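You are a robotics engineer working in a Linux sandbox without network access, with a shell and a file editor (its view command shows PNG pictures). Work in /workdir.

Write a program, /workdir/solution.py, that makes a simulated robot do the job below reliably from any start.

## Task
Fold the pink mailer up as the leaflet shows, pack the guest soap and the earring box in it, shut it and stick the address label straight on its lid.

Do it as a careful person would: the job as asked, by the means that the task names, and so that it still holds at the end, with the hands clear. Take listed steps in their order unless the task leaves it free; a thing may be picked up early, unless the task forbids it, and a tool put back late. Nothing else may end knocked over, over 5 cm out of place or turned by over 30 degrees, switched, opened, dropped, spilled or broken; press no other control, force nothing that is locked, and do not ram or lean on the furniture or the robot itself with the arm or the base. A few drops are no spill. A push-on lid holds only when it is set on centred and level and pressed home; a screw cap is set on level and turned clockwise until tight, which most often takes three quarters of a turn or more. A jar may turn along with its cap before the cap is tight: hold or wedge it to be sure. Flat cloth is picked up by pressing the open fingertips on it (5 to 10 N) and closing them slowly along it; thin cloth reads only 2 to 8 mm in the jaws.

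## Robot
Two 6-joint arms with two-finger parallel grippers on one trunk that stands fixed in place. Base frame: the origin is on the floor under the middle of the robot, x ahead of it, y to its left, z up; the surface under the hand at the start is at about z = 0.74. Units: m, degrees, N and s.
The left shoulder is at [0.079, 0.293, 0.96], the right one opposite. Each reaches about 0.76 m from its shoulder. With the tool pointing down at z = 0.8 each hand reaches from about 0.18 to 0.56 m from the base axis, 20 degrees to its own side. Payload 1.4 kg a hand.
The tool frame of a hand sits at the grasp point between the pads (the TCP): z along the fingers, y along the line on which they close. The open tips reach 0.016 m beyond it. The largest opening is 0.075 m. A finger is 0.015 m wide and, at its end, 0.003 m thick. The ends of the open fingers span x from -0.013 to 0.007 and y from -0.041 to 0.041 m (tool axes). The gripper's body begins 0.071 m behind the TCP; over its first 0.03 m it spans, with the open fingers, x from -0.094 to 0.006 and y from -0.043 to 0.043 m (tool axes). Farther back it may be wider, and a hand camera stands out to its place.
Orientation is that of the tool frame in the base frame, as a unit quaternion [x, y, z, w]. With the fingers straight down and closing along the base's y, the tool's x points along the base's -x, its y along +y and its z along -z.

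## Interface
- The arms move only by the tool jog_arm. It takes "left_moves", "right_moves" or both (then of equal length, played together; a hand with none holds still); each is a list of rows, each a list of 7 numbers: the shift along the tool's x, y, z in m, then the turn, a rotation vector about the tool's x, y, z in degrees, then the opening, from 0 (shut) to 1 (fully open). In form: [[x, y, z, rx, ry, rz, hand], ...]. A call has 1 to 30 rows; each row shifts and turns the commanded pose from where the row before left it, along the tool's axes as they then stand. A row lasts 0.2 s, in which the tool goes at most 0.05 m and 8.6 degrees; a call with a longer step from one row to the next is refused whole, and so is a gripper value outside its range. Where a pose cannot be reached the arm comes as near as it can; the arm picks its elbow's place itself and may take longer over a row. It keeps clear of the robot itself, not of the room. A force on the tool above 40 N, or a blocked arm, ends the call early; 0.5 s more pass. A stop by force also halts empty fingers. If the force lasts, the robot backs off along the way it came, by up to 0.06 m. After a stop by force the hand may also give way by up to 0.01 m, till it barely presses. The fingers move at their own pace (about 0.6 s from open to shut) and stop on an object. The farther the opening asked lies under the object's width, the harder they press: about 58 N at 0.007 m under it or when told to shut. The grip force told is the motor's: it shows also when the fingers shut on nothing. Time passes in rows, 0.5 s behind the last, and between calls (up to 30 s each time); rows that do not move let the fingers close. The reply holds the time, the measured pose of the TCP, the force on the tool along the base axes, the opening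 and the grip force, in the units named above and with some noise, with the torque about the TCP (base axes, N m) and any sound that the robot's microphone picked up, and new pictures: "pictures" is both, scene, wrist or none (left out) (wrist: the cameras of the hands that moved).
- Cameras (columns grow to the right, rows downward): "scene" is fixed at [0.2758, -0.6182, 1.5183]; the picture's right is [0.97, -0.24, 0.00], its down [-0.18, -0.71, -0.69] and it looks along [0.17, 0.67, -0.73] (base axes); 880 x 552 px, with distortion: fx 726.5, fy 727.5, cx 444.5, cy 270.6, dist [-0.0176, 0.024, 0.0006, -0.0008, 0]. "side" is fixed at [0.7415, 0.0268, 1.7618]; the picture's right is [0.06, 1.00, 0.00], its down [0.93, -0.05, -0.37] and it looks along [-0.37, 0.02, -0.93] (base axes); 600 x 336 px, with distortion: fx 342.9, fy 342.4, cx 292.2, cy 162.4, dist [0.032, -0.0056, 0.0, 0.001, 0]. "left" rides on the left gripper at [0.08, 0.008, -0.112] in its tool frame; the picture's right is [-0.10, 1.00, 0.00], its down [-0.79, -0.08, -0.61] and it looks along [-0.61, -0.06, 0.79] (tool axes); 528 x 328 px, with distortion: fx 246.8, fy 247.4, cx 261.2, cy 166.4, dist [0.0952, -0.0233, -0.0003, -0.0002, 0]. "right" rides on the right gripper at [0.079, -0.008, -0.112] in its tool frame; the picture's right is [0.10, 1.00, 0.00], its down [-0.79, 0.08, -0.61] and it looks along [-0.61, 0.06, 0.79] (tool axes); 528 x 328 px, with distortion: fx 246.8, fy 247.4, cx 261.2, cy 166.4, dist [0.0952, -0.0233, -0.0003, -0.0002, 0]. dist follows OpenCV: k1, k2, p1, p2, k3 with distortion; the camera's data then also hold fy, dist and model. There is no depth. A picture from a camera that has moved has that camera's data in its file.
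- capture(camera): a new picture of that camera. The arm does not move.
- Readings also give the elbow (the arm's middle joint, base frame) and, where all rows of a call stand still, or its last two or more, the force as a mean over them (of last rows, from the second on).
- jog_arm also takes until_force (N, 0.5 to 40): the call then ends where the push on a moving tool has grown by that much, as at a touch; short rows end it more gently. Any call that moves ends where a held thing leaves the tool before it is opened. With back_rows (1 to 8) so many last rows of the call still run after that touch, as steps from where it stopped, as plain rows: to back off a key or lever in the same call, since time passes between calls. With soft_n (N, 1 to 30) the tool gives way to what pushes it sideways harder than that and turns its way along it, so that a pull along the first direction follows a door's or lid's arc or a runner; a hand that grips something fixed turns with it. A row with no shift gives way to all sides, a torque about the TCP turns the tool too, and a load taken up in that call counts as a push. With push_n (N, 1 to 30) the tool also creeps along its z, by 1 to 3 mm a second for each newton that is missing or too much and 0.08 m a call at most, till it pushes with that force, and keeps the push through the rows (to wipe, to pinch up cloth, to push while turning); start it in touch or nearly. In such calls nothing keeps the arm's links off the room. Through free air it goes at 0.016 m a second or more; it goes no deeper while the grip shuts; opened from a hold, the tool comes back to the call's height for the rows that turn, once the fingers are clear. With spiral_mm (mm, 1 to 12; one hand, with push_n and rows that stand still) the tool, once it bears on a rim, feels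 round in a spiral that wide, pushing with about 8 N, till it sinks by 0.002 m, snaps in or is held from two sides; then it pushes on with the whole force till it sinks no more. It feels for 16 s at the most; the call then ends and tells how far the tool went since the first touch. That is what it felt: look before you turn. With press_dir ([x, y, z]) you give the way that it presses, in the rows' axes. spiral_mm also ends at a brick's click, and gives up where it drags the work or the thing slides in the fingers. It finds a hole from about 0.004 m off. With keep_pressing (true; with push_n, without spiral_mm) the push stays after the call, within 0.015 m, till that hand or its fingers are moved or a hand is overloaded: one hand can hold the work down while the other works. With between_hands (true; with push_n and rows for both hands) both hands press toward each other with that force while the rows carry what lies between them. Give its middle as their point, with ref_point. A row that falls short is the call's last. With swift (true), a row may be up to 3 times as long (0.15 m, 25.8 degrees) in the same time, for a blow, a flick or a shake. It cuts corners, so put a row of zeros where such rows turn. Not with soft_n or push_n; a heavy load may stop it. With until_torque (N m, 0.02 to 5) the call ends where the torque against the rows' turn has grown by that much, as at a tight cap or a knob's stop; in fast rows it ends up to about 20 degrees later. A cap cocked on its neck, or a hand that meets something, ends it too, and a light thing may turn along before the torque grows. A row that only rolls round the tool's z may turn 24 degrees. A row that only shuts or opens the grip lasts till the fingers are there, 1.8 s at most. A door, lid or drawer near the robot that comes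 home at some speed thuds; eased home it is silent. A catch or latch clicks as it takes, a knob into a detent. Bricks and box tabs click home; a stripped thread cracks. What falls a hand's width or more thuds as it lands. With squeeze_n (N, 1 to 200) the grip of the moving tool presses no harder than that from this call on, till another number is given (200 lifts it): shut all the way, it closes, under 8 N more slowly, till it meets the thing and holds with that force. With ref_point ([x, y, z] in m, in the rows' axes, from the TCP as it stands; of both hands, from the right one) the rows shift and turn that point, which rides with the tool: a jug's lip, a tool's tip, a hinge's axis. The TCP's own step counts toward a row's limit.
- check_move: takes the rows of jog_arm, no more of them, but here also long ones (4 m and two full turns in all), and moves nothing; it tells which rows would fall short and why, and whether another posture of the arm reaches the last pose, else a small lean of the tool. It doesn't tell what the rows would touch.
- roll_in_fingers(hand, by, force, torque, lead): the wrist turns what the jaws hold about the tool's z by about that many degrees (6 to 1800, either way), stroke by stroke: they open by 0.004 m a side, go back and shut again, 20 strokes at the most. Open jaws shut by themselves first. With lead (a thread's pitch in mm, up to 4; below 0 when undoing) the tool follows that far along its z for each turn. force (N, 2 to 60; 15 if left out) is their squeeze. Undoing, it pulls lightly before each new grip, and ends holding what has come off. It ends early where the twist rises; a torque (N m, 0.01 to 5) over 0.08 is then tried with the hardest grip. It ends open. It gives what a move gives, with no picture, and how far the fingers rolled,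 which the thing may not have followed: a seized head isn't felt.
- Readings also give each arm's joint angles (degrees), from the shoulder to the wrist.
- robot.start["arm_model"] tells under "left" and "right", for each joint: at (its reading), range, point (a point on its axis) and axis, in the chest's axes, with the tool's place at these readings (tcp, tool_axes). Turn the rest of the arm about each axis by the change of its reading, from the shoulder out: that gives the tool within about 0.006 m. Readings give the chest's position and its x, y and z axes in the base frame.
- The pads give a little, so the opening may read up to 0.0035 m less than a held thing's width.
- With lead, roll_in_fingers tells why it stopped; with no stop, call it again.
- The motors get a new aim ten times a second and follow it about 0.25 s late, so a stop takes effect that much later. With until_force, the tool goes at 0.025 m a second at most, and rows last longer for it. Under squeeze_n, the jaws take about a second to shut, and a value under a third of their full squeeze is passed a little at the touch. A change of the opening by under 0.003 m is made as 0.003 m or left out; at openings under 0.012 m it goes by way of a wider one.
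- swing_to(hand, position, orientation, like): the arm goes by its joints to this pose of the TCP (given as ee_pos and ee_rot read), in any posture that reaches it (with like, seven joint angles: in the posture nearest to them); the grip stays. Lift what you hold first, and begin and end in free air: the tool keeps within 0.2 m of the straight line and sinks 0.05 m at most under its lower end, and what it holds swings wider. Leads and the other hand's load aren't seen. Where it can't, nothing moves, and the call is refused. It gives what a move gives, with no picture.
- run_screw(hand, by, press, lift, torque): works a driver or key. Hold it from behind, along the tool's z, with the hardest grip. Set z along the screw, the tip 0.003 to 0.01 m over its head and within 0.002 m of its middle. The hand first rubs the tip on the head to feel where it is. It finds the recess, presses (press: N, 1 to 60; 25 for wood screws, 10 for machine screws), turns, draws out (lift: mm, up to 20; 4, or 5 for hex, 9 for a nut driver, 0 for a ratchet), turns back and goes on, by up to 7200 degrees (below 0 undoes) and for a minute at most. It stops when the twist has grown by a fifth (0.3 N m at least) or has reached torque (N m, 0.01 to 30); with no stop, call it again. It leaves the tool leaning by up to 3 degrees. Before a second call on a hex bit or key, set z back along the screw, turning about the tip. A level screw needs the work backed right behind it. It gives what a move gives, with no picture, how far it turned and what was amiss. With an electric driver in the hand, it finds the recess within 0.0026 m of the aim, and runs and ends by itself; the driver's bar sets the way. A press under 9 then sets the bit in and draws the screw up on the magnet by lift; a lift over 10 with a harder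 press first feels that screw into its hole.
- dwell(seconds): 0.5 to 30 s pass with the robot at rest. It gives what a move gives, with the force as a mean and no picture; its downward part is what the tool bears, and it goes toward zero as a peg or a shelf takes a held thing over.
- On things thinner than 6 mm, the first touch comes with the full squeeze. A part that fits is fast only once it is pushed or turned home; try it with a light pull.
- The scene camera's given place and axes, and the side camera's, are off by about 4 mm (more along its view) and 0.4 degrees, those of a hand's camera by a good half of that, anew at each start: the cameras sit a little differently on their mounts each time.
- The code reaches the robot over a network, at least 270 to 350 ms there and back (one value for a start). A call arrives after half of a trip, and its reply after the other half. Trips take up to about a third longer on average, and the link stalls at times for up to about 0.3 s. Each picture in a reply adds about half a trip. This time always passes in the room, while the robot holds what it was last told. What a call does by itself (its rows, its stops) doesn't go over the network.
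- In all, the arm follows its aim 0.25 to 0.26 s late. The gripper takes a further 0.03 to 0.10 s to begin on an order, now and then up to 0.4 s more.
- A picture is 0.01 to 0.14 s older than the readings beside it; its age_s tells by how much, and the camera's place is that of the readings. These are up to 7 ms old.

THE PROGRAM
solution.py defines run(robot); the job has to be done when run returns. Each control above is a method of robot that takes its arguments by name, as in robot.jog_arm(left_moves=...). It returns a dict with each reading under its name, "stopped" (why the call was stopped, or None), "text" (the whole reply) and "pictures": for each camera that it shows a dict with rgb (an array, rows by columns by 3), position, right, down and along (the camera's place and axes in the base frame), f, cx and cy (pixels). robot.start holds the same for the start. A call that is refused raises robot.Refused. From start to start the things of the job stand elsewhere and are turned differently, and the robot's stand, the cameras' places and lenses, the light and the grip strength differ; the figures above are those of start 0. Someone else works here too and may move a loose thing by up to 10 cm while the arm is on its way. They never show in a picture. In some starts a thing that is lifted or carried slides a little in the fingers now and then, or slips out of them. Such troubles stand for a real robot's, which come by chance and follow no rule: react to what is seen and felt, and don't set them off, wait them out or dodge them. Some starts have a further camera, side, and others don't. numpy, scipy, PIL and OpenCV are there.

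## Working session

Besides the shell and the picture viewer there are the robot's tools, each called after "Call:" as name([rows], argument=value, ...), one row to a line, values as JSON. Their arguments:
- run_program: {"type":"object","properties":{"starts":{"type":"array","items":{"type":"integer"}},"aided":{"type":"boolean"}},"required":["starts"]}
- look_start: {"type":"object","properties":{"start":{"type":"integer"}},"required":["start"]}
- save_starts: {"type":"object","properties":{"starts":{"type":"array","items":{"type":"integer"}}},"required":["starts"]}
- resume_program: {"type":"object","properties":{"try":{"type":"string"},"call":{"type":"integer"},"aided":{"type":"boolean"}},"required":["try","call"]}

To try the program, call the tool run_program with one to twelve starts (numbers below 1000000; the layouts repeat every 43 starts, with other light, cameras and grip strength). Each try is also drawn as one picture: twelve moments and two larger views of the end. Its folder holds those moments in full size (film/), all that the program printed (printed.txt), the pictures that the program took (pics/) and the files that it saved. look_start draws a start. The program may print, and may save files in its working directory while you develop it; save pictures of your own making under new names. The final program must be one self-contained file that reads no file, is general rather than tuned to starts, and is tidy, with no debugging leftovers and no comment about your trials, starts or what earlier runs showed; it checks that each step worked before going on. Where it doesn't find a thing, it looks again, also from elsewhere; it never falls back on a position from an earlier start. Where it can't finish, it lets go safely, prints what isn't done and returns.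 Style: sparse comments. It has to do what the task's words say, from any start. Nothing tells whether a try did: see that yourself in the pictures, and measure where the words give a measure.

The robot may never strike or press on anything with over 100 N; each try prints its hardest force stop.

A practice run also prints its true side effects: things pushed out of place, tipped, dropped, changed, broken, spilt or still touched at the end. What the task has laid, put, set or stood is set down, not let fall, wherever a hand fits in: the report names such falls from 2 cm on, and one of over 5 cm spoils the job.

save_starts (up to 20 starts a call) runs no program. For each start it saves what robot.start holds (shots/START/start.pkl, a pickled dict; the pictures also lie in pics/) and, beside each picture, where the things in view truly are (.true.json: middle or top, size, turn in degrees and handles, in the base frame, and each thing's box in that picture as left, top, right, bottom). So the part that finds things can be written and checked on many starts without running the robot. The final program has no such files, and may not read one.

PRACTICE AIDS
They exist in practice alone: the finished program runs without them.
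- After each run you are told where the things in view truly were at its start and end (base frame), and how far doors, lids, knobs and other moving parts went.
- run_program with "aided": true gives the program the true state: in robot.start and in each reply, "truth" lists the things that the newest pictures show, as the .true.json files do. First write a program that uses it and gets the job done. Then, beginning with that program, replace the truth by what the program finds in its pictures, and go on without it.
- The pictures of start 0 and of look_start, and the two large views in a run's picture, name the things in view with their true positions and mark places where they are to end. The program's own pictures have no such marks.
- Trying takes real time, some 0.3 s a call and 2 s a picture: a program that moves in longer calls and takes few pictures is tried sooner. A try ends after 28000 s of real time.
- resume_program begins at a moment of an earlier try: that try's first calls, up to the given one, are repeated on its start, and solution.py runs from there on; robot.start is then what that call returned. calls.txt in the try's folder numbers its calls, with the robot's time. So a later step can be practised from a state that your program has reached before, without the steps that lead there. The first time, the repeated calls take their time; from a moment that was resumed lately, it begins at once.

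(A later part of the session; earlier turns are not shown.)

```bash
cd /workdir && cat dev/first.py dev/harness.py dev/sol_hybrid.py dev/lab_exp.py /tmp/edlib.py dev/dry.py
```

```text
"dev top level: dry runs, and hybrid runs in which vision is logged against the truth"
import job,warnings; warnings.simplefilter("ignore")
from job import *
from harness import *
fake=lambda j:isinstance(j.robot.rb,Fake)
TRUE={'label':'address label'}
def true_state(t,A):
    c=1000*np.array(t['centre']); A=dict(A)
    rock=t['tilt'] if t['tilt']>2 and c[2]>743.5 else 0; A['base']=rock
    if 'back' in A: A['back']-=rock
    return flat_pose(c[0],c[1],t['yaw'])@pose((0,-51.5*(1-cos(rock)),0)),A
class Dev:
    bias=np.eye(4); HELP=True
    def note(j,e):
        j.robot.say('TROUBLE',str(e)[:110],[f'{x.name}:{x.lineno}' for x in traceback.extract_tb(e.__traceback__)][1:5]); return e
    def truth(j,n):
        n=TRUE.get(n,n); t=j.robot.O.get(n) or common.load(startno()%43)[1][n]
        return j.bias@flat_pose(1000*t['centre'][0],1000*t['centre'][1],t['yaw'])@pose(R=rot(Z*90*(n=='guest soap')))
    def calibrate(j):
        ok=super().calibrate()
        if fake(j): return True
        t=j.robot.fresh.get('pink mailer')
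        if t: j.bias=j.M@inv(true_state(t,{})[0]); j.robot.say('   calibrated',ok,'bias',offset(inv(true_state(t,{})[0])@j.M)[[0,1,2,5]],*[j.arms[h].error for h in HANDS])
        return ok
    def locate(j,*unsure,free=False):
        if fake(j): j.loose|=set(unsure); return
        before=dict(j.angles); t0=time.process_time(); err=None
        try: super().locate(*unsure,free=free)
        except Trouble as e: err=e
        p=j.robot; t=p.fresh.get('pink mailer'); out=f"   see{'F' if free else ''} {j.share:.2f} {time.process_time()-t0:.1f}s"
        A=truth_of({'truth':p.fresh.values()})[1]
        if t:
            M,A=true_state(t,A); M=j.bias@M; d=offset(inv(M)@j.M)[[0,1,5]]; out+=f' {np.round(d).astype(int)}'
            if j.HELP and (np.hypot(*d[:2])>9 or abs(d[2])>5): j.M=M; out+=' HELPED'; err=None
        else: A.pop('back',0)
        for n,a in A.items():
            e=j.angles[n]-a
            if abs(e)>(4 if n in('back','lid','front') else 8):
                out+=f" {short(n) if n!='base' else 'R'}:{j.angles[n]:.0f}/{a:.0f}"
                if j.HELP and abs(e)>20 and (n in unsure or free and n in j.loose) and n!='base' and 'top' not in n and 'inner' not in n: j.angles[n]=a; out+='HELPED'
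        p.say(out); p.sights.append(dict(n=p.n,before=before,unsure=unsure,free=free,M=j.M,angles=dict(j.angles)))
        if err: raise err
    def seek(j,name,views,guess=None):
        if fake(j): return j.truth(name)
        return super().seek(name,views,guess)
    def inside(j,name):
        d=(inv(j.M)@(j.things[name] if fake(j) else j.truth(name)))[:2,3]; true=tuple(d) if (abs(d)<(70,36)).all() else None
        if fake(j): return true
        r=super().inside(name)
        if j.HELP and (bool(r)!=bool(true) or r and np.linalg.norm(d-r)>9): j.robot.say('   inside HELPED',r,true); j.things[name]=turned_like(j.truth(name),j.M,name); return true
        return r
    def label_fit(j):
        if fake(j): return (0,0,0)
        r=super().label_fit(); j.robot.say('   label fit',r and np.array(r),'true',offset(inv(j.M@LABEL_PLACE)@turned_like(j.truth('label'),j.M,'label'))[[0,1,5]]); return r
def spy(j):
    old=job.find_block
    def find(views,kind,size,base,centre,half,*a):
        if fake(j): return 0.9,(j.feeder if kind=='label' else j.things[kind])
        s,P=old(views,kind,size,base,centre,half,*a); T=j.truth(kind)
        j.robot.say(f'   find {kind.split()[-1]} {s:.2f}',np.round(offset(inv(T)@turned_like(P,T,kind))[[0,1,5]]).astype(int)); return s,P
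    job.find_block=find
def faked(cls):
    "in dry runs the ops are taken to work"
    cls.sight=lambda *a,**k:True; cls.balance=lambda *a:0; cls.look=lambda j,h:View(j.robot.start['pictures']['scene'])
    cls.check_hold=lambda *a:0; cls.chase=lambda *a:0
    Stroke.rebase=lambda s,t=0:s; Stroke.stay=lambda s:0; Stroke.touched=lambda s,h:0; Stroke.reached=lambda s:s.p
    def wide(n,w):
        old=getattr(cls,n)
        def g(j,*a):
            j.width=lambda h:w(*a)
            try: return old(j,*a)
            finally: j.__dict__.pop('width',None)
        g.__name__=n; setattr(cls,n,g)
    wide('put',lambda n,*a:SIZES[n][0]); wide('fold_wing',lambda *a:6); wide('shut_lid',lambda *a:30)
    op=cls.pin_wall
    def pw(j,h):
        Stroke.reached=lambda s:s.p+5*Z
        try: return op(j,h)
        finally: Stroke.reached=lambda s:s.p
    cls.pin_wall=pw
    oh=cls.haul
    def haul(j,g,*S):
        keep=[(s.p,s.R) for s in S]; oh(j,g,*S)
        for s,k in zip(S,keep): s.p,s.R=k
    cls.haul=haul
    ol=cls.lock_side
    def lock(j,st,*a): ol(j,st,*a); j.locked.add(st.hand)
    cls.lock_side=lock
    of=cls.fold_front
    def ff(j,h): of(j,h); j.angles.update(base=15,back=0)
    ff.__name__='fold_front'; cls.fold_front=ff
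STAGES=['prepare','arrange','make_creases','make_walls','fill','shut','label']
def script(j,frm=0,to=7):
    if fake(j) and not hasattr(type(j),'isfaked'): faked(type(j)); type(j).isfaked=1
    spy(j)
    for n in STAGES[frm:to]:
        j.robot.force=n in getattr(j,'FORCE',())
        try: getattr(j,n)()
        except Trouble as e:
            j.note(e); j.robot.say('## FAILED',n)
            if not (n=='shut' and j.lid_angle()>72): return j.clear()
        j.robot.say('##','labelled' if n=='label' else n,f"{j.reply['clock']:.0f}s",j.M[:2,3],round(yaw_of(j.M)),*([j.edge,j.leaflet[:2,3]] if n=='prepare' else [j.work[:2,3]] if n=='arrange' else []))
"dev only: logging proxy, offline stand-in, clearance model"
import sys,os,time,pickle,glob,traceback; sys.path.insert(0,'/workdir/dev')
from core import *
import common
np.set_printoptions(suppress=True,precision=1,linewidth=220)
AB={'front wall':'front','back wall':'back','lid':'lid','tuck flap':'tuck'}
for h in HANDS:
    for a,b in (('front ear','front ear'),('back ear','back ear'),('lid wing','wing'),('outer wall','wall'),('wall top','top'),('inner wall','inner')): AB[f'{h} {a}']=f'{h} {b}'
short=lambda n:(''.join(w[0] for w in n.split()).upper()+('g' if 'wing' in n else '')) if ' ' in n else n[0].upper()
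def startno():
    m=re.search(r'start(\d+)',os.getcwd()); return int(m.group(1)) if m else 20
def truth_of(r):
    A={};M=None;O={}
    for t in r.get('truth') or []:
        n=t['name']
        if n=='pink mailer': M=t
        elif n.startswith('pink mailer ') and 'now' in t: A[AB.get(n[12:],n[12:])]=t['now']
        else: O[n]=t
    return M,A,O
def capsules(arm,q,gap):
    T,P,ax=arm.chain(q); C=[]; g=gap/2
    t=lambda *p:at(T,p)
    for s in (1,-1):
        C+=[('tip',t(-1,s*(g+2),12),t(-8,s*(g+4),-12),4),('finger',t(-8,s*(g+5),-15),t(-15,s*(g+10),-62),13),('finger',t(-18,s*(g+4),-15),t(-62,s*(g+8),-66),10)]
        C+=[('body',t(-16,s*24,-93),t(-72,s*24,-93),24)]
    C+=[('cam',t(80,0,-112),t(88,0,-124),20),('stalk',t(0,0,-125),t(80,0,-122),8),('motor',t(-43,0,-115),P[5],33),('j5',P[5],P[4],36),('j4',P[4],P[3],38),('fore',P[3],P[2],36),('upper',P[2],P[1],40)]
    return C
def segd(a,b,c,d):
    s=np.linspace(0,1,12)[:,None]; P=a+(b-a)*s; e=d-c; u=np.clip((P-c)@e/(e@e+1e-9),0,1); return np.linalg.norm(P-c-u[:,None]*e,axis=1).min()
def clearance(arms,q,gap):
    L,R=[capsules(arms[h],q[h],gap[h]) for h in HANDS]
    A,B=[np.array([[c[1],c[2]] for c in C]) for C in (L,R)]; ra,rb=[np.array([c[3] for c in C]) for C in (L,R)]
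    P=A[:,None,:1]+(A[:,None,1:]-A[:,None,:1])*np.linspace(0,1,12)[:,None]; c=B[None,:,:1]; e=B[None,:,1:]-c
    u=np.clip(((P-c)*e).sum(-1,keepdims=True)/((e*e).sum(-1,keepdims=True)+1e-9),0,1); D=np.linalg.norm(P-c-u*e,axis=-1).min(-1)-ra[:,None]-rb
    lk=np.array([c[0] in('j4','j5','fore','motor') for c in L]); D=D-10*(lk[:,None]&lk)
    i,k=np.unravel_index(D.argmin(),D.shape); best=(round(D[i,k]),L[i][0],R[k][0])
    for h in HANDS: best=min(best,(round(arms[h].room(q[h]))+25,h,'BASE'))
    return best
def room_gap(arms,q,gap,j):
    best=(999,'','')
    if getattr(j,'feeder',None) is None or any(f.name=='take_label' for f in traceback.extract_stack()): return best
    for h in HANDS:
        for n,a,b,r in capsules(arms[h],q[h],gap[h]):
            if h=='left' and n in('upper','fore'): continue
            P=a+(b-a)*np.linspace(0,1,8)[:,None]; Fp=at(inv(j.feeder),P); L=at(inv(j.leaflet),P)
            d=np.linalg.norm(np.maximum(abs(Fp-(0,41,0))-(60,68,75),0),axis=1).min()-r
            best=min(best,(round(d)+12,h+n,'FEEDER'))
            d=np.linalg.norm(np.maximum(np.c_[abs(L[:,0])-200,(0.35*L[:,2]-L[:,1])/1.06,L[:,2]-290],0),axis=1).min()-r
            best=min(best,(round(d)+12,h+n,'LEAF'))
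    return best
class Proxy:
    def __init__(s,robot,n0=0):
        s.rb=robot; s.start=robot.start; s.Refused=robot.Refused; s.n=n0; s.log=[]; s.f=open('log.txt','w'); s.job=None; s.t0=time.time(); s.M=None; s.A={}; s.O=truth_of(robot.start)[2]; s.seen={}; s.last=robot.start; s.states={}; s.fresh={}; s.force=False; s.sights=[]
        s.log.append(dict(robot.start,n=n0,tag='start',M=None))
    def say(s,*a): print(*a,file=s.f,flush=True)
    def __getattr__(s,name):
        def call(**k):
            s.snap()
            strip=s.force and name=='jog_arm' and k.get('pictures')=='none'
            if strip: k['pictures']='wrist'
            r=getattr(s.rb,name)(**k); s.n+=1
            if name!='capture': s.fresh={}
            s.fresh.update({t['name']:t for t in r.get('truth') or []})
            s.note(name,r,k); r=dict(r); r['pictures']={} if strip else dict(r.get('pictures') or {}); return r
        return call
    def snap(s):
        j=s.job
        if j is not None:
            try: s.states[s.n]=pickle.dumps({k:v for k,v in j.__dict__.items() if k not in('robot','reply')})
            except Exception as e: pass
    def note(s,name,r,k):
        st=[f for f in traceback.extract_stack() if not f.filename.endswith('harness.py') and f.name not in('play','move','<module>','run','<lambda>','view','_run_code','_run_module_code','run_path','_run_module_as_main')]
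        tag=f'{st[-1].name}:{st[-1].lineno}' if st else ''
        if 'left_ee_pos' in r: s.last=r
        M,A,O=truth_of(r); s.A.update(A); j=s.job; out=[f"{s.n} {s.last['clock']:.0f}s {tag}"]; Mj=getattr(j,'M',None)
        if j is not None and Mj is not None and name!='capture':
            keep=j.reply; j.reply=s.last
            for h in HANDS:
                if h+'_moves' in k or name!='jog_arm':
                    out.append(f"{h[0]}{at(inv(Mj)@j.tool(h),TIP)} F{np.round(Mj[:3,:3].T@np.array(s.last[h+'_contact_force'])).astype(int)} w{j.width(h):.1f}")
            j.reply=keep
        if M is not None and Mj is not None:
            d=inv(Mj)@flat_pose(1000*M['centre'][0],1000*M['centre'][1],M['yaw']); out.append(f"M({d[0,3]:.0f},{d[1,3]:.0f},{yaw_of(d):.0f}"+(f",t{M['tilt']})" if M['tilt'] else ')'))
        s.O.update(O)
        for n,t in O.items():
            if n in('guest soap','earring box','address label','label feeder') and Mj is not None:
                d=inv(Mj)@getattr(j,'bias',np.eye(4))@pose(1000*np.array(t['centre']),rot(Z*t['yaw'])); w=f"{n.split()[-1]}({d[0,3]:.0f},{d[1,3]:.0f},{d[2,3]:.0f},{yaw_of(d):.0f},t{t['tilt']})"
                key=(tuple(np.round(t['centre'],3)),round(t['yaw']),t['tilt'])
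                if s.seen.setdefault(n,key)!=key: out.append(w); s.seen[n]=key
        out.append(' '.join(f"{short(n)}={v:.0f}" for n,v in sorted(A.items())))
        if r.get('stopped'): out.append('STOP '+r['stopped'][11:75])
        for key,v in r.items():
            if 'reach' in key or 'heard' in key or 'sound' in key or 'hits' in key or 'microphone' in key: out.append(f'!! {key[:22]}: {str(v)[:150]}')
        s.say(*out); s.log.append(dict({**s.last,'pictures':{}},**r,n=s.n,tag=tag,M=Mj,wall=time.time()-s.t0,kw=k,A=dict(s.A)))
    def close(s):
        s.snap(); s.say('wall',round(time.time()-s.t0)); pickle.dump(s.log,open('log.pkl','wb')); pickle.dump(s.states,open('states.pkl','wb')); pickle.dump(s.sights,open('sights.pkl','wb'))
def runjob(robot,cls,script,resume=None):
    p=Proxy(robot,resume[1] if resume else 0)
    if resume:
        j=cls.__new__(cls); j.__dict__.update(pickle.loads(pickle.load(open(f'/workdir/runs/{resume[0]}/states.pkl','rb'))[resume[1]])); j.robot=p; j.reply=robot.start
        if 'left_ee_pos' not in j.reply: j.reply=p.last=[e for e in pickle.load(open(f'/workdir/runs/{resume[0]}/log.pkl','rb')) if e['n']==resume[1]][0]
    else: j=cls(p)
    p.job=j
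    if isinstance(robot,Fake): robot.proxy=p
    try: script(j)
    except Exception:
        p.say(traceback.format_exc()[-900:])
        if isinstance(robot,Fake): traceback.print_exc()
    p.close()
class Fake:
    "arms follow the rows exactly; reports reach and arm-arm clearance"
    class Refused(Exception): pass
    worst=(999,); warn=24
    def __init__(s,start,resume=None):
        st,T=common.load(start%43); s.start=dict(st); s.pics=st['pictures']; rig=Rig(s); s.arms=rig.arms; s.T=dict(rig.aim); s.n=0
        if resume:
            s.start=dict([e for e in pickle.load(open(f'/workdir/runs/{resume[0]}/log.pkl','rb')) if e['n']==resume[1]][0]); s.n=resume[1]
            S=pickle.loads(pickle.load(open(f'/workdir/runs/{resume[0]}/states.pkl','rb'))[resume[1]]); s.T=dict(S['aim']); s.arms=S['arms']
        s.r={k:v for k,v in s.start.items() if k.startswith(HANDS) and 'reach' not in k}; s.r.update(clock=0,pictures={},stopped=None); s.trace=[]
    def jog_arm(s,**k):
        r=dict(s.r); s.n+=1; n=max(len(k.get(h+'_moves',[])) for h in HANDS); q={h:np.array(r[h+'_joint angles'])[Arm.JOINTS] for h in HANDS}; worst=(999,); assert 0<n<=30
        for i in range(n):
            for h in HANDS:
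                if h+'_moves' not in k: continue
                row=np.array(k[h+'_moves'][i]); assert np.linalg.norm(row[:3])<=0.05 and (np.linalg.norm(row[3:6])<=8.6),row
                s.T[h]=s.T[h]@nudge(row[:6]*[1000,1000,1000,1,1,1]); r[h+'_width']=row[6]*0.075
                try: q[h]=s.arms[h].joints_for(s.T[h],q[h],-0.3) if not s.arms[h].error.any() else s.arms[h].solve(s.T[h],q[h])
                except Unreachable: print('SHORT',s.n,i,h,q[h])
            gap={h:r[h+'_width']*1000 for h in HANDS}; worst=min(worst,clearance(s.arms,q,gap)+(i,),room_gap(s.arms,q,gap,getattr(getattr(s,'proxy',None),'job',None))+(i,)); s.trace.append((s.n,dict(q),gap))
        s.worst=min(s.worst,worst)
        if worst[0]<s.warn: print("call",getattr(getattr(s,"proxy",None),"n",s.n-1)+1,'clearance',worst)
        for h in HANDS: r[h+'_joint angles']=np.insert(q[h],2,0); r[h+'_ee_pos']=s.T[h][:3,3]/1000; r[h+'_ee_rot']=Rotation.from_matrix(s.T[h][:3,:3]).as_quat()
        r['clock']+=0.2*n+0.9; s.r=r; return r
    def capture(s,camera): return {'pictures':{camera:s.pics.get(camera,s.pics['scene'])}}
    def dwell(s,seconds): return s.r
    def swing_to(s,**k): return s.r
import sys; sys.path.insert(0,'/workdir/dev')
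from first import *
class J(Dev,Job): FORCE=('make_walls','shut','label')
def run(robot): runjob(robot,J,script)
import sys; sys.path.insert(0,'/workdir/dev')
from first import *
class J(Dev,Job): pass
def lab(j): return j.robot.fresh.get('address label')
def state(j,tag):
    l=lab(j); f=j.robot.fresh.get('label feeder'); F=j.feeder
    r=F[:3,:3].T; p=at(inv(F)@j.tool('right'),TIP)
    j.robot.say(f"  @{tag:10s} tip{p} F{np.round(r@j.reply['right_contact_force']).astype(int)} M{np.round(100*r@j.reply['right_moment']).astype(int)} w{j.width('right'):.1f}",l and (l['tilt'],[round(1000*z-740) for z in l['foot_top_z']],np.round(at(inv(F)@j.bias,1000*np.array(l['centre']))).astype(int)[:2]),f and f['tilt'])
    return bool(l) and l['tilt']>3 and not (f and f['tilt']>1)
def trial(j,acts):
    j.robot.force=False
    for t in range(3):
        j.find_blank()
        if j.calibrate(): break
    j.feeder=F=j.truth("label"); j.leaflet=flat_pose(2000,0,-90)
    grips=itertools.product((15,22,30,38,46,54),range(-60,61,15),(1,-1))
    for pitch,turn,side in sorted(grips,key=lambda g:g[0]+0.4*abs(g[1])):
        R=rot(-X*pitch)@rot(Z*turn)@facing(Y,side*X)
        if j.reaches('right',*(placed(F,p,R) for p in label_way(R,FEEDER)),room=14): break
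    j.robot.say('  @grip',pitch,turn,side)
    high=F[:3,:3].T@j.eased('right',placed(F,(0,-10,140),upright(Y,10)))[:3,:3]
    j.run(Stroke(j,'right',high,frame=F).arrive((0,-10,140),130).wait(1),j.away('left'),pictures='wrist')
    if not fake(j):
        s,P=find_block([j.look('right')],'label',SIZES['label'],FEEDER,F[:2,3],100,yaw_of(F)+np.arange(-30,31,6))
        j.bias=P@inv(F)@j.bias; j.feeder=F=P
    p,before,_,above=label_way(R,FEEDER); sx=np.sign(p[0])
    st=Stroke(j,'right',R,gap=24,frame=F).arrive(before,140); j.run(st.wait(1)); j.run(st.to(p,step=8))
    p=p+0.6*(p-st.reached()); j.run(st.to(p).wait(1))
    def go(tag,**k):
        j.run(st.wait(1),pictures='wrist',**k); return not fake(j) and state(j,tag)
    def turn(v,c,**k):
        T=about(vec(*c),v); st.to(at(T,st.p),T[:3,:3]@st.R,rows=2,**k)
    def shut(sq=200): st.gap=0; st.wait(3); return go('shut',squeeze_n=sq)
    for a in acts.split():
        j.robot.say('  @==',a); ok=False
        try:
            if a=='base': ok=shut()
            if a=='high': st.by(7*Z); go('up'); ok=shut()
            if a=='low': st.by(-5*Z); go('down'); ok=shut()
            if a=='rise': st.gap=0; st.to(force=8*Z,rows=2).wait(2); ok=go('rise',squeeze_n=200)
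            if a=='light': ok=shut(4)
            if a=='deep': st.by(5*Y); ok=shut()
            if a=='tip': st.by(-7*Y+2*Z); ok=shut()
            if a=='corner':
                ok=shut()
                for k in range(2): turn(-sx*Y*12,(sx*15,0,FEEDER)); ok=ok or go('roll')
            if a=='hook':
                st.to(gap=5).wait(2); go('narrow'); st.to(force=7*Z,rows=3); ok=go('hook')
                if ok: shut()
            if a=='yaw':
                ok=shut()
                for d in (6,-12): turn(Z*d,st.p); ok=ok or go('yaw')
            if not ok:
                st.to(force=3*Z,rows=2); ok=go('3N')
            if not ok:
                st.to(force=9*Z,rows=2); ok=go('9N')
            if ok:
                st.by(25*Z); go('lifted'); j.robot.say('  @RELEASED by',a); return
            st.to(rows=2).to(gap=24).wait(2).to(p,R).wait(1); j.run(st,squeeze_n=200)
        except Trouble as e: j.robot.say('  @trouble',e); return
import re
class F:
    def __init__(s,p): s.p='/workdir/dev/'+p; s.t=open(s.p).read()
    def rep(s,a,b,n=1):
        assert s.t.count(a)>=1,a
        assert n!=1 or s.t.count(a)==1,('many',a)
        s.t=s.t.replace(a,b)
    def body(s,name,new):
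        m=re.search(r'    def '+name+r'\(.*?(?=\n    def |\n\nclass |\n\ndef |\Z)',s.t,re.S); assert m,name
        s.t=s.t[:m.start()]+new.strip('\n')+('\n' if new.strip() else '')+s.t[m.end()+(0 if new.strip() else 1):]
    def save(s): open(s.p,'w').write(s.t)
import sys,os; sys.path.insert(0,'/workdir/dev'); sys.path.insert(0,'/workdir')
import solution, harness
for n in sys.argv[1:]:
    os.makedirs(f'/tmp/d_start{n}',exist_ok=True); os.chdir(f'/tmp/d_start{n}')
    f=harness.Fake(int(n),getattr(solution,'RESS',{}).get(int(n))); solution.run(f); print(n,'calls',f.n,'sim time',round(f.r['clock']))
```

```bash
cd /workdir && ls runs | tail -20 && for d in runs/058_*; do echo == $d; grep "@" $d/log.txt | cut -c1-150; done | head -150; sed -n 395,425p dev/core.py
```

```text
056_start158
056_start164
056_start169
057_start170
057_start171
057_start172
057_start176
057_start177
057_start178
057_start179
057_start182
058_start0
058_start13
058_start18
058_start20
058_start25
058_start36
058_start4
058_start6
zz
== runs/058_start0
  @grip 15 0 1
  @== corner
  @shut       tip[ 32.4 -18.4  78.7] F[-1 -2  4] M[-1  5  0] w0.2 (0, [75, 81], array([0, 0])) 0
  @roll       tip[ 33.8 -18.6  82. ] F[-1  1 -2] M[  7  14 -51] w0.2 (0, [75, 86], array([0, 0])) 0
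  @roll       tip[ 32.1 -18.5  86. ] F[ 0  1 -4] M[  9  14 -20] w0.2 (0, [75, 92], array([-2,  1])) 0
  @3N         tip[ 32. -18.  87.] F[ 0 -2 -5] M[1 3 1] w0.2 (1, [75, 92], array([-2,  1])) 0
  @9N         tip[ 34.7 -12.1 109.4] F[ 0 -1 -3] M[-7 -1  4] w0.2 (23, [75, 114], array([6, 7])) 0
  @lifted     tip[ 33.8 -18.9 111.1] F[ 1  2 -3] M[ 6 -2  5] w0.2 (23, [75, 117], array([4, 0])) 0
  @RELEASED by corner
== runs/058_start13
  @grip 15 0 -1
  @== tip
  @shut       tip[-33.7 -25.5  76.5] F[ 1  0 -3] M[0 2 2] w0.0 (0, [75, 76], array([0, 0])) 0
  @3N         tip[-32.9 -24.8  80.9] F[ 0  0 -3] M[-3  0  6] w0.0 (0, [75, 76], array([0, 0])) 0
  @9N         tip[-31.8 -22.7  93.2] F[-2  1 -3] M[-4  3  4] w0.0 (0, [75, 76], array([0, 0])) 0
  @== hook
  @narrow     tip[-32.6 -19.2  78.1] F[ 1 -2  3] M[ 0 -4 -5] w6.0 (0, [75, 76], array([0, 0])) 0
  @hook       tip[-33.  -16.7  87.9] F[ 0  0 -2] M[-7 -4  4] w6.0 (0, [75, 84], array([0, 0])) 0
  @3N         tip[-32.8 -17.3  85.6] F[-1  1 -2] M[ 6  3 -4] w6.0 (0, [75, 81], array([0, 0])) 0
  @9N         tip[-32.2 -16.2  90.6] F[-1  0 -3] M[-6  3  6] w6.0 (0, [75, 87], array([1, 0])) 0
  @== deep
  @shut       tip[-32.9 -13.3  81.1] F[-2 -1  2] M[  7 -11 -26] w0.0 (0, [75, 81], array([0, 0])) 0
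  @3N         tip[-33.  -13.3  82.2] F[-4  0 -3] M[ 5 -1 -8] w0.0 (0, [75, 81], array([0, 0])) 0
  @9N         tip[-33.2 -13.   82.8] F[-1 -1 -5] M[-16  -3 -26] w0.0 (0, [75, 81], array([0, 0])) 0
  @== low
  @down       tip[-33.8 -18.1  72.8] F[ 3 -1  3] M[-4 -1  5] w24.0 (0, [75, 76], array([0, 0])) 0
  @shut       tip[-32.  -17.4  81.1] F[ 0 -1  5] M[ 9 -3 21] w0.0 (0, [75, 80], array([0, 0])) 0
  @3N         tip[-31.9 -17.2  81.9] F[ 3 -3  4] M[ 3 -1 29] w0.0 (0, [75, 81], array([0, 0])) 0
  @9N         tip[-31.9 -16.7  83. ] F[ 2 -3  0] M[-10   9  22] w0.0 (0, [75, 81], array([0, 0])) 0
  @== yaw
  @shut       tip[-30.6 -18.   82.1] F[0 1 0] M[ 5  3 11] w0.0 (0, [75, 81], array([0, 0])) 0
  @yaw        tip[-31.1 -17.9  81.6] F[-2  2  2] M[  6   2 -26] w0.0 (0, [75, 81], array([0, 0])) 0
  @yaw        tip[-30.3 -18.2  81.6] F[ 4 -4  4] M[ 6 -4 27] w0.0 (0, [75, 81], array([0, 0])) 0
  @3N         tip[-30.2 -18.1  82.7] F[ 3 -3  0] M[ 0 -1 20] w0.0 (0, [75, 81], array([0, 0])) 0
  @9N         tip[-30.4 -17.9  84.2] F[ 5 -1 -4] M[-9 11 20] w0.0 (0, [75, 82], array([0, 0])) 0
  @== base
  @shut       tip[-30.2 -20.1  80.8] F[ 0 -7  2] M[ 9  9 19] w0.0 (0, [75, 79], array([0, 0])) 0
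  @3N         tip[-29.8 -20.2  82.3] F[-4 -3 -2] M[ -1  -8 -20] w0.0 (0, [75, 80], array([0, 0])) 0
  @9N         tip[-30.2 -19.7  85.4] F[ 2 -5 -3] M[-13  15   5] w0.0 (0, [75, 83], array([0, 0])) 0
  @== high
  @up         tip[-32.6 -18.5  82.9] F[-2  1 -4] M[5 4 0] w24.1 (0, [75, 76], array([0, 1])) 0
  @shut       tip[-32.7 -18.9  83. ] F[0 2 0] M[4 4 4] w0.0 (0, [75, 81], array([0, 1])) 0
  @3N         tip[-32.9 -18.7  84. ] F[ 0  1 -1] M[-5  9 -3] w0.0 (0, [75, 82], array([0, 1])) 0
  @9N         tip[-33.3 -18.5  85.1] F[ 0  0 -6] M[-20   8  -6] w0.0 (0, [75, 82], array([0, 1])) 0
  @== rise
  @rise       tip[-32.7 -18.   83.6] F[ 1 -2 -3] M[-15   8   6] w0.0 (0, [75, 82], array([0, 1])) 0
  @3N         tip[-32.4 -18.3  82.9] F[ 3 -1  1] M[-3  8 12] w0.0 (0, [75, 81], array([0, 1])) 0
  @9N         tip[-32.  -17.3  83.9] F[-1  0 -6] M[-10   9  17] w0.0 (0, [75, 82], array([0, 1])) 0
  @== corner
  @shut       tip[-33.1 -18.   81.6] F[ 2 -1  3] M[ 1  0 27] w0.0 (0, [75, 81], array([0, 1])) 0
  @roll       tip[-33.3 -18.6  84. ] F[-1  3  0] M[  8 -16  12] w0.0 (0, [75, 86], array([1, 0])) 0
  @roll       tip[-31.7 -18.8  86.8] F[-2  4 -2] M[  9 -12   3] w0.0 (0, [75, 92], array([2, 1])) 0
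  @3N         tip[-31.6 -18.2  87.8] F[ 0  0 -3] M[-5 -3  2] w0.0 (2, [75, 93], array([2, 1])) 0
  @9N         tip[-34.7 -15.1 102.7] F[ 0  0 -2] M[-7 -4 -4] w0.0 (17, [75, 107], array([-4,  5])) 0
  @lifted     tip[-34.7 -18.2 112.3] F[-1  2 -3] M[11 -4 -3] w0.0 (23, [75, 117], array([-5,  2])) 0
  @RELEASED by corner
== runs/058_start18
  @grip 15 -30 -1
  @== hook
  @narrow     tip[-27.4 -21.7  78.4] F[ 1 -1  2] M[ 9 -2 -3] w6.0 (0, [75, 81], array([0, 0])) 0
  @hook       tip[-24.5 -22.7  85.6] F[ 1 -2  0] M[-2  7  4] w4.1 (10, [75, 89], array([ 4, -2])) 0
  @shut       tip[-24.7 -22.8  85.6] F[ 0 -1  1] M[-4  1  6] w0.1 (12, [75, 90], array([ 3, -1])) 0
  @lifted     tip[-27.6 -21.6 102.5] F[ 0  2 -3] M[ 5  1 -5] w0.1 (24, [76, 109], array([ 1, -3])) 0
  @RELEASED by hook
== runs/058_start20
  @grip 15 0 1
  @== high
  @up         tip[ 30.6 -19.5  82.5] F[ 2  2 -4] M[ 10 -10   4] w23.9 (0, [75, 76], array([0, 0])) 0
  @shut       tip[ 30.6 -20.4  80.2] F[2 0 0] M[ 1  0 12] w0.0 (0, [75, 82], array([0, 0])) 0
  @3N         tip[ 29.6 -19.1  86.8] F[ 1  0 -1] M[-4  0  4] w0.0 (10, [75, 88], array([-1,  2])) 0
  @lifted     tip[ 30.9 -19.7 106.4] F[ 3  2 -5] M[5 4 6] w0.0 (23, [77, 110], array([ 0, -1])) 0
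  @RELEASED by high
== runs/058_start25
  @grip 15 0 -1
  @== deep
  @shut       tip[-31.8 -14.9  77.1] F[-1 -1  0] M[ -9  -8 -62] w0.0 (0, [75, 82], array([0, 0])) 0
  @3N         tip[-31.8 -14.8  77.6] F[-1 -1 -1] M[-14   1 -58] w0.0 (0, [75, 82], array([0, 0])) 0
  @9N         tip[-31.6 -14.6  78.4] F[ 0 -2 -4] M[-25  13 -23] w0.0 (0, [75, 82], array([0, 0])) 0
  @== low
  @down       tip[-33.4 -18.9  72.6] F[ 2 -1  2] M[-1 -8  2] w24.1 (0, [75, 76], array([0, 0])) 0
  @shut       tip[-33.1 -18.5  76.8] F[ 5 -2  4] M[-1  9 17] w0.0 (0, [75, 81], array([0, 0])) 0
  @3N         tip[-32.4 -18.2  77.4] F[ 0 -2  1] M[-3  3 13] w0.0 (0, [75, 81], array([0, 0])) 0
  @9N         tip[-32.7 -18.4  78.5] F[ 1 -2 -3] M[-14   8  25] w0.0 (0, [75, 81], array([0, 0])) 0
  @== yaw
  @shut       tip[-32.2 -18.8  77.9] F[-3  2  0] M[  5  -4 -17] w0.0 (0, [75, 81], array([0, 0])) 0
  @yaw        tip[-32.6 -18.8  77.6] F[-3  2  0] M[  5   5 -34] w0.0 (1, [75, 82], array([0, 0])) 0
  @yaw        tip[-36. -18.  78.] F[ 4 -1  3] M[-3  5  5] w0.0 (1, [75, 82], array([ 0, -5])) 0
  @3N         tip[-32.8 -18.6  81.3] F[ 4 -1  3] M[-8  1  5] w0.0 (6, [75, 85], array([ 3, -6])) 0
  @lifted     tip[-32.7 -18.5 102. ] F[-2  2 -3] M[ 7  1 -5] w0.0 (22, [77, 108], array([ 3, -9])) 0
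  @RELEASED by yaw
== runs/058_start36
  @grip 15 -15 -1
  @== low
  @down       tip[-28.8 -19.1  72. ] F[ 1 -2  2] M[-1 -2 -5] w24.0 (0, [75, 76], array([0, 0])) 0
  @shut       tip[-28.8 -18.8  75.1] F[-2 -1  2] M[ -4  -7 -52] w0.0 (0, [75, 81], array([0, 0])) 0
  @3N         tip[-29.1 -18.9  75.7] F[-1 -1  1] M[ -7  -6 -54] w0.0 (0, [75, 81], array([0, 0])) 0
  @9N         tip[-28.3 -18.5  76.2] F[ 1 -4 -3] M[-20  13   0] w0.0 (0, [75, 81], array([0, 0])) 0
  @== yaw
  @shut       tip[-29.2 -18.4  75.7] F[ 3  0 -1] M[ 6 18 50] w0.0 (0, [75, 81], array([0, 0])) 0
  @yaw        tip[-29.3 -18.3  75.8] F[-3  2  0] M[ -6   2 -60] w0.0 (0, [75, 81], array([0, 0])) 0
  @yaw        tip[-28.3 -19.2  76.2] F[ 6 -3  2] M[ 1  7 59] w0.0 (0, [75, 82], array([0, 0])) 0
  @3N         tip[-28.6 -19.6  76.9] F[ 2 -1 -2] M[-8 14 57] w0.0 (0, [75, 82], array([0, 0])) 0
  @9N         tip[-27.4 -20.   77.5] F[ 4 -5 -4] M[-28  10  49] w0.0 (0, [75, 82], array([0, 0])) 0
  @== base
  @shut       tip[-28.2 -18.7  76.1] F[-1  2  0] M[-1 -6 -3] w0.0 (0, [75, 81], array([-1,  1])) 0
  @3N         tip[-27.9 -18.8  76.5] F[-1  0 -2] M[-8  3 -7] w0.0 (0, [75, 81], array([-1,  1])) 0
  @9N         tip[-27.6 -19.1  77.3] F[-2 -1 -6] M[-20   6 -12] w0.0 (0, [75, 81], array([-1,  1])) 0
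  @== high
  @up         tip[-29.3 -18.   83.6] F[-1  1 -3] M[ 9  7 -7] w24.3 (0, [75, 77], array([-1,  1])) 0
  @shut       tip[-28.2 -19.7  82.1] F[-1 -1  0] M[ 0 -4 -5] w0.0 (8, [75, 87], array([-1,  1])) 0
  @lifted     tip[-29.6 -18.8 107.9] F[-2  1 -3] M[ 5  6 -1] w0.0 (23, [82, 115], array([-2,  0])) 0
  @RELEASED by high
== runs/058_start4
  @grip 15 0 -1
  @== rise
  @rise       tip[-31.9 -19.5  77.5] F[ 3 -6 -1] M[-16  26  54] w0.0 (0, [75, 81], array([0, 0])) 0
  @3N         tip[-32.7 -20.6  76.3] F[ 3 -2  2] M[-12  17  54] w0.0 (0, [75, 81], array([0, 0])) 0
  @9N         tip[-33.3 -20.2  77.8] F[ 3 -4 -3] M[-23  26  51] w0.0 (0, [75, 81], array([0, 0])) 0
  @== corner
  @shut       tip[-33.  -19.5  75.7] F[ 1 -2  1] M[ 4  9 -6] w0.0 (0, [75, 81], array([0, 0])) 0
  @roll       tip[-33.6 -19.4  79.2] F[ 3  3 -5] M[ 9  0 47] w0.0 (0, [75, 86], array([0, 0])) 0
  @roll       tip[-33.3 -20.1  83.6] F[ 0  2 -4] M[ 0 -8 -5] w0.0 (4, [75, 94], array([ 0, -1])) 0
  @lifted     tip[-35.4 -19.2 109.9] F[-1  3 -4] M[ 9  4 -6] w0.0 (25, [75, 120], array([-5,  0])) 0
  @RELEASED by corner
== runs/058_start6
  @grip 15 30 1
  @== light
  @shut       tip[ 29.4 -19.6  79.9] F[ 5 -2 -1] M[-1  5  3] w0.2 (0, [75, 81], array([0, 0])) 0
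  @3N         tip[ 29.3 -19.6  80.5] F[ 5 -1 -2] M[-5 -4  9] w0.2 (0, [75, 81], array([0, 0])) 0
  @9N         tip[ 29.6 -19.1  81.6] F[-6 -1 -4] M[ -9 -14 -21] w0.2 (0, [75, 82], array([0, 0])) 0
  @== tip
  @shut       tip[ 29.  -25.7  81.4] F[4 1 0] M[ 3  3 32] w0.0 (0, [75, 81], array([0, 0])) 0
  @3N         tip[ 29.4 -25.7  84.7] F[-1  1  1] M[-2 -6 30] w0.0 (7, [75, 85], array([0, 0])) 0
  @lifted     tip[ 28.9 -25.9 105.2] F[ 1  0 -4] M[ 5 -5  0] w0.0 (22, [76, 107], array([ 1, -4])) 0
  @RELEASED by tip
        weight = np.clip(2.5 * peak - 0.6, 0, 1) * (abs(miss) < reach - 0.5)
        return k, Q, across[k] / scale, miss, weight, profile[..., 3].min(1).sum()


class Tracker:
    """Fits the mailer's place and the angles of its creases, of which only the loose ones give much, to pictures."""

    def __init__(self, sights, M, angles, loose):
        self.sights, self.M, self.M0 = sights, M, M
        self.angles = np.array([angles[name] for name in NAMES], float)
        self.expected = self.angles.copy()
        self.leeway = np.array([8 if name in loose else 1.2 for name in NAMES])
        for sight in sights:
            sight.T = sight.view.T

    def frames(self):
        return panel_frames(self.M, dict(zip(NAMES, self.angles)))

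    def hinges(self, frames):
        points, axes = (frames[:, :3, :3] @ HINGES.swapaxes(1, 2)).transpose(2, 0, 1)
        return points + frames[:, :3, 3], axes

    def refine(self, reaches):
        n = 3 + len(NAMES)
        sigma = np.concatenate([(12, 12, 4), self.leeway] + [sight.spread for sight in self.sights])
        for reach in reaches:
            frames, rows, misses, weights = self.frames(), [], [], []
            points, axes = self.hinges(frames)
            for i, sight in enumerate(self.sights):
                k, Q, g, miss, weight, _ = sight.edges(frames, reach)
                P, G = at(sight.T, Q), g @ sight.T[:3, :3].T
```

```bash
cd /workdir && cat /tmp/b3.py | head -80; cat /tmp/sh.py; python3 /tmp/sh.py 057_start171 | head -40
```

```text
import sys; sys.path.insert(0,'/tmp')
import ts; from ts import *
def trial(dx=0,dy=0,dz=0,dl=0,verbose=0,film=0,**kw):
    sim=make(**kw); out=[]; j=jobfor(sim,out,dx,dy,dz,dl,verbose); start(sim,j); j.work=M; j.keep_box=lambda:0
    if film or verbose>1: sim.film=[]
    for _ in range(4):
        if j.tucked(): break
        out.append('|')
        try: j.close_lid()
        except Trouble as e: out.append(str(e))
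        j.clear()
    m=inv(M)@sim.mailer(); a=sim.angles(); tip=at(panel_poses(a)['tuck'],(0,267,1.5))
    if film: sim.sheet(M,film,(0,0,100),(-1,-.25,.2),20,300)
    return ('OK ' if tip[1]>-50 and tip[2]<59 else 'NO ')+' '.join(out)+f' M{m[:2,3].round()} {yaw_of(m):.0f}'
ts.trial=trial; ts.PAR=object
if __name__=='__main__':
  for a in sys.argv[1:]:
    kw=eval('dict('+a+')'); n=kw.pop('n',16); import multiprocessing as mp
    cs=CASES[:n]
    with mp.Pool(2) as p: R=p.map(ts.one,[{**c,**kw} for c in cs],1)
    for c,r in zip(cs,R): print(r,c)
    print(kw,sum(r.startswith('OK') for r in R),'/',len(R))
import sys,pickle,glob; sys.path.insert(0,'/workdir/dev')
from first import *
for d in sys.argv[1:]:
    L=pickle.load(open(f'/workdir/runs/{d}/log.pkl','rb')); S=pickle.load(open(f'/workdir/runs/{d}/states.pkl','rb')); print('==',d); out=[]
    for e in L:
        if not e['tag'].startswith(('shut_lid','watch')) or not e.get('truth') or 'left_moves' not in e.get('kw',{}): continue
        if e['tag'].startswith('watch') and e['A'].get('tuck',0)<95: continue
        t,A,O=truth_of(e); st=pickle.loads(S[e['n']]); j=Job.__new__(Job); j.__dict__.update(st); j.reply=e
        M=st.get('bias',np.eye(4))@true_state(t,{})[0] if t else j.M; A=e['A']; T=inv(M)@j.tool('left'); w=j.width('left')
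        f=at(T,(-1,np.sign(-T[1,1])*w/2,16)); b=at(T,(-1,-np.sign(-T[1,1])*w/2,16)); P=panel_poses({'back':A['back'],'lid':A['lid'],'tuck':A['tuck']})
        ft=at(inv(P['tuck']),f); bl=at(inv(P['lid']),b); tip=at(P['tuck'],(0,267,1.5))
        print(e['n'],f"B{A['back']:.0f} L{A['lid']:.0f} T{A['tuck']:.0f} w{w:.0f} g{e['left_grasp_force']:.0f} front{f} r={ft[1]-212:.0f},{ft[2]:.0f} back r={212-bl[1]:.0f},{bl[2]:.0f} tuck tip{tip[1:]} tilt{np.degrees(np.arctan2(T[2,1],abs(T[1,1]))):.0f}", 'dM',offset(inv(M)@e['M'])[[0,1,5]])
== 057_start171
169 B90 L5 T116 w56 g2 front[ 33.9   3.5 145.1] r=44,-4 back r=19,-12 tuck tip[ -3.3 134.3] tilt-2 dM [ 5.2 -2.4  1. ]
173 B90 L28 T116 w56 g1 front[ 33.9 -21.9 119. ] r=42,-1 back r=42,-9 tuck tip[-27.2 107.3] tilt-1 dM [ 2.5  1.4 -0.1]
174 B91 L68 T116 w42 g12 front[ 34.5 -41.2  68.4] r=30,1 back r=36,-6 tuck tip[-38.4  43.2] tilt35 dM [ 2.5  1.4 -0.1]
175 B91 L48 T87 w56 g1 front[  9.4 -63.6  96.1] r=49,-5 back r=4,-5 tuck tip[-63.1  87.1] tilt36 dM [ 2.5  1.4 -0.1]
194 B89 L16 T115 w56 g2 front[ 30.3   0.8 143.1] r=29,-3 back r=25,-24 tuck tip[-16.2 122.3] tilt-2 dM [ 2.6 -0.4  1.3]
198 B90 L38 T115 w56 g2 front[ 31.1 -23.3 116.7] r=28,-0 back r=45,-16 tuck tip[-33.9  92. ] tilt-1 dM [ 2.6 -0.4  1.3]
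199 B90 L73 T115 w38 g6 front[ 33.1 -41.6  67.5] r=24,0 back r=33,-6 tuck tip[-36.2  37.4] tilt35 dM [ 2.7 -1.3  1.3]
200 B90 L66 T104 w52 g0 front[  5.6 -66.8  93.4] r=13,-23 back r=6,-25 tuck tip[-49.4  48. ] tilt35 dM [ 2.7 -1.3  1.3]
228 B90 L92 T104 w0 g38 front[-98.5  -3.7  53.5] r=18,43 back r=44,9 tuck tip[-33.6   6.4] tilt1 dM [ 0.8 -7.   0.4]
```

```bash
cd /workdir && cat /tmp/tk.py; python3 /tmp/tk.py 057_start170 057_start179 057_start171 057_start172 057_start177 057_start178 057_start182 2>&1 | cut -c1-170 | head -70
```

```text
import sys,pickle,glob; sys.path.insert(0,'/workdir/dev')
from first import *
for d in sys.argv[1:]:
    L=pickle.load(open(f'/workdir/runs/{d}/log.pkl','rb')); S=pickle.load(open(f'/workdir/runs/{d}/states.pkl','rb')); print('==',d); idx=[i for i,e in enumerate(L) if e['tag'].startswith('fold_tuck')]; idx=sorted(set(idx)|{i-1 for i in idx}|{i-2 for i in idx if L[i-1]['tag'].startswith('chase')})
    for i in idx[:9]:
        e=L[i]
        if not e.get('truth') or 'right_moves' not in e.get('kw',{}): continue
        t,A,O=truth_of(e); st=pickle.loads(S[e['n']]); j=Job.__new__(Job); j.__dict__.update(st); j.reply=e
        M=st.get('bias',np.eye(4))@true_state(t,{})[0] if t else j.M; A=e['A']; T=inv(M)@j.tool('right'); f=at(T,TIP); P=panel_poses({'back':A['back'],'lid':A['lid'],'tuck':A['tuck']}); ft=at(inv(P['tuck']),f)
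        print(e['n'],e['tag'][:14].ljust(14),f"L{A['lid']:.0f} T{A['tuck']:.0f} tip{f} r={ft[1]-212:.0f},{ft[2]:.0f} F{M[:3,:3].T@e['right_contact_force']} Fl{M[:3,:3].T@e['left_contact_force']} aim{at(inv(M)@j.arms['right'].truly(j.arms['right'].solve(j.aim['right'],j.joints('right')),j.aim['right']),TIP)}", 'dM',offset(inv(M)@e['M'])[[0,1,5]].round(), t and t['tilt'])
== 057_start170
152 watch:234      L2 T24 tip[ 25.9  33.6 195.3] r=36,-0 F[3.  4.2 0.9] Fl[-0.2 -6.3  0.8] aim[ 24.5   6.1 190. ] dM [-1. -0.  3.] 0
153 fold_tuck:704  L2 T36 tip[ 23.3  44.6 167.9] r=6,-1 F[ 1.7  3.5 10. ] Fl[-4.9  0.7  3.7] aim[ 34.3  19.1 146.5] dM [ 2. -3.  2.] 0
154 fold_tuck:706  L-1 T15 tip[ 21.2  12.1 238.3] r=84,20 F[ 0.7 -0.2 -2.8] Fl[-0.5  1.3 -0.8] aim[ 22.   12.  239.4] dM [-4. -0.  0.] 0
159 watch:234      L2 T30 tip[ 26.4  30.9 197.6] r=39,-3 F[1.1 3.5 2. ] Fl[-0.7 -6.3 -0.3] aim[ 27.    7.9 190. ] dM [ 1. -1.  1.] 0
160 fold_tuck:704  L2 T37 tip[ 21.7  42.9 169.8] r=8,-1 F[-0.4  4.   8.9] Fl[-0.  -6.5 -0.1] aim[ 31.7  15.7 148.3] dM [ 1. -3.  1.] 0
161 fold_tuck:706  L-1 T17 tip[ 23.3  11.  237.2] r=84,18 F[ 0.  -0.2 -1.7] Fl[-0.2 -2.   0.1] aim[ 24.   10.  238.7] dM [-3.  1. -0.] 0
166 watch:234      L1 T33 tip[ 27.4  29.3 197.9] r=41,-3 F[2.7 0.3 0.3] Fl[-2.5 -3.6  1.2] aim[ 27.9   6.1 189.5] dM [ 2. -1.  1.] 0
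167 fold_tuck:704  L2 T37 tip[ 20.1  42.7 170.2] r=9,-1 F[0.7 3.5 9.7] Fl[-1.1 -2.3  1. ] aim[ 31.9  15.1 147.9] dM [ 1. -3.  1.] 0
168 fold_tuck:706  L-1 T18 tip[ 22.6  10.2 238.1] r=85,16 F[-1.2  3.4 -0.6] Fl[-0.5 -1.8  0. ] aim[ 24.2   8.  238.3] dM [-2.  1.  0.] 0
== 057_start179
183 watch:234      L1 T25 tip[ 25.7  39.5 196.9] r=37,-3 F[4.9 1.5 2.3] Fl[-3.  -6.1  4.1] aim[ 26.8  10.1 189.7] dM [1. 2. 4.] 0
184 fold_tuck:704  L0 T35 tip[ 21.6  48.2 166.3] r=3,-1 F[0.3 3.7 8.7] Fl[-1.6 -8.   0.5] aim[ 34.8  19.5 145.8] dM [ 3. -4.  3.] 0
185 fold_tuck:706  L-2 T16 tip[ 20.7  17.3 237.6] r=82,19 F[ 0.7  0.2 -2.9] Fl[ 1.5 -4.6  0.5] aim[ 22.8  17.7 239. ] dM [-3.  2.  2.] 0
190 watch:234      L-0 T32 tip[ 26.6  36.8 197.8] r=39,-4 F[-0.2  3.7  3.8] Fl[ -0.1 -10.    2.2] aim[ 29.1  13.1 190.5] dM [ 3. -1.  2.] 0
191 fold_tuck:704  L0 T36 tip[ 20.5  47.9 170.1] r=8,-2 F[ 0.7  3.1 10. ] Fl[-1.2 -6.5  3. ] aim[ 33.9  19.7 148.3] dM [ 4. -3.  2.] 0
192 fold_tuck:706  L-2 T17 tip[ 22.8  17.2 237.8] r=83,15 F[ 0.7  1.9 -2.5] Fl[ 0.6 -3.4  2. ] aim[ 24.3  16.4 239.1] dM [-2.  0.  1.] 0
197 watch:234      L-1 T32 tip[ 27.5  38.9 197.6] r=38,-4 F[1.5 2.1 2.7] Fl[-2.9  1.8  2.4] aim[ 29.7  16.7 191.9] dM [ 4. -1.  1.] 0
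198 fold_tuck:704  L-0 T34 tip[ 19.3  49.8 169.5] r=7,-2 F[0.7 4.4 9.2] Fl[-0.5 -2.7  0.7] aim[ 31.7  22.5 149.2] dM [ 2. -2.  2.] 0
199 fold_tuck:706  L-2 T17 tip[ 23.4  24.2 240.1] r=83,10 F[ 0.3  0.9 -2.1] Fl[ 0.6 -0.4  0.4] aim[ 25.1  22.2 240.3] dM [-1.  0.  1.] 0
== 057_start171
141 watch:234      L2 T24 tip[ 27.1  34.7 195.5] r=36,-2 F[3.2 1.4 0.3] Fl[-1.2 -7.9  1. ] aim[ 27.1   5.1 187.3] dM [1. 0. 4.] 0
142 fold_tuck:704  L1 T119 tip[ 30.2  13.2 147.5] r=39,-4 F[-0.9  0.9  4.6] Fl[-0.4 -0.2  1.1] aim[ 32.7  16.9 144.1] dM [-0. -3.  1.] 0
143 fold_tuck:706  L0 T62 tip[ 25.    7.2 236.2] r=73,-44 F[-2.6  2.3 -1.3] Fl[-1.9  3.9  2.3] aim[ 25.9   7.7 237.1] dM [-0. -3.  1.] 0
== 057_start172
159 watch:234      L2 T27 tip[ 26.5  37.3 194.3] r=34,-3 F[2.7 1.9 1.2] Fl[  0.4 -12.2  -0.8] aim[ 25.    7.4 188.4] dM [-1.  2.  3.] 0
160 fold_tuck:704  L-0 T118 tip[ 27.4  15.  149.8] r=39,-5 F[-0.2 -0.1  4.4] Fl[ 0.5 -1.8  0.8] aim[ 31.2  19.7 145.1] dM [-2. -1.  1.] 0
161 fold_tuck:706  L-1 T62 tip[ 22.9   8.3 236.7] r=75,-42 F[ 0.6  0.1 -3. ] Fl[ 1.1 -4.5  0.3] aim[ 24.8  10.5 238. ] dM [-2. -1. -0.] 0
== 057_start177
145 watch:234      L2 T26 tip[ 28.1  34.5 195.4] r=37,0 F[3.8 1.5 1.3] Fl[-1.5 -5.3  1.5] aim[ 26.2   5.5 189.6] dM [0. 0. 3.] 0
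146 fold_tuck:704  L1 T115 tip[ 29.9  11.4 150.4] r=40,-5 F[ 0.4 -1.4  5.8] Fl[ 1.6 -3.6 -0.7] aim[ 31.7  16.2 146.2] dM [-1. -4. -0.] 0
147 fold_tuck:706  L0 T60 tip[ 25.    6.3 239.1] r=77,-44 F[-1.9  2.5  1.2] Fl[ 0.1 -2.2  0.1] aim[ 25.    7.  239.3] dM [-1. -4. -0.] 0
== 057_start178
130 watch:234      L2 T27 tip[ 25.6  32.8 197.5] r=39,-1 F[4.  2.2 2.1] Fl[-4.3 -0.1  3. ] aim[ 25.1   2.5 189.5] dM [-1. -3.  3.] 0
131 fold_tuck:704  L0 T115 tip[ 29.6   9.3 150. ] r=43,-6 F[-1.2 -0.7  4.1] Fl[-1.6  1.9  1.4] aim[ 32.4  14.7 146.1] dM [-1. -5. -0.] 1
132 fold_tuck:706  L-1 T61 tip[ 24.7   5.2 237.7] r=79,-40 F[-0.3 -0.1 -2. ] Fl[-3.   3.8  2.7] aim[ 25.6   6.6 239.1] dM [-1. -5. -0.] 0
== 057_start182
158 watch:234      L3 T26 tip[ 21.5  33.5 195.2] r=36,-3 F[2.4 4.  3.1] Fl[ -0.6 -10.1   0.6] aim[ 25.8   3.1 187.5] dM [-0. -1.  3.] 0
159 fold_tuck:704  L2 T120 tip[ 27.2   9.6 146.2] r=41,-5 F[ 0.9 -1.1  4. ] Fl[ 1.9 -4.1  1.3] aim[ 31.5  15.5 144.4] dM [-1. -4.  2.] 0
160 fold_tuck:706  L1 T64 tip[ 22.5   3.9 234.1] r=72,-44 F[ 0.2  1.2 -2.9] Fl[-0.8  3.2  0.7] aim[ 25.    4.8 237.3] dM [-1. -4.  1.] 0
```

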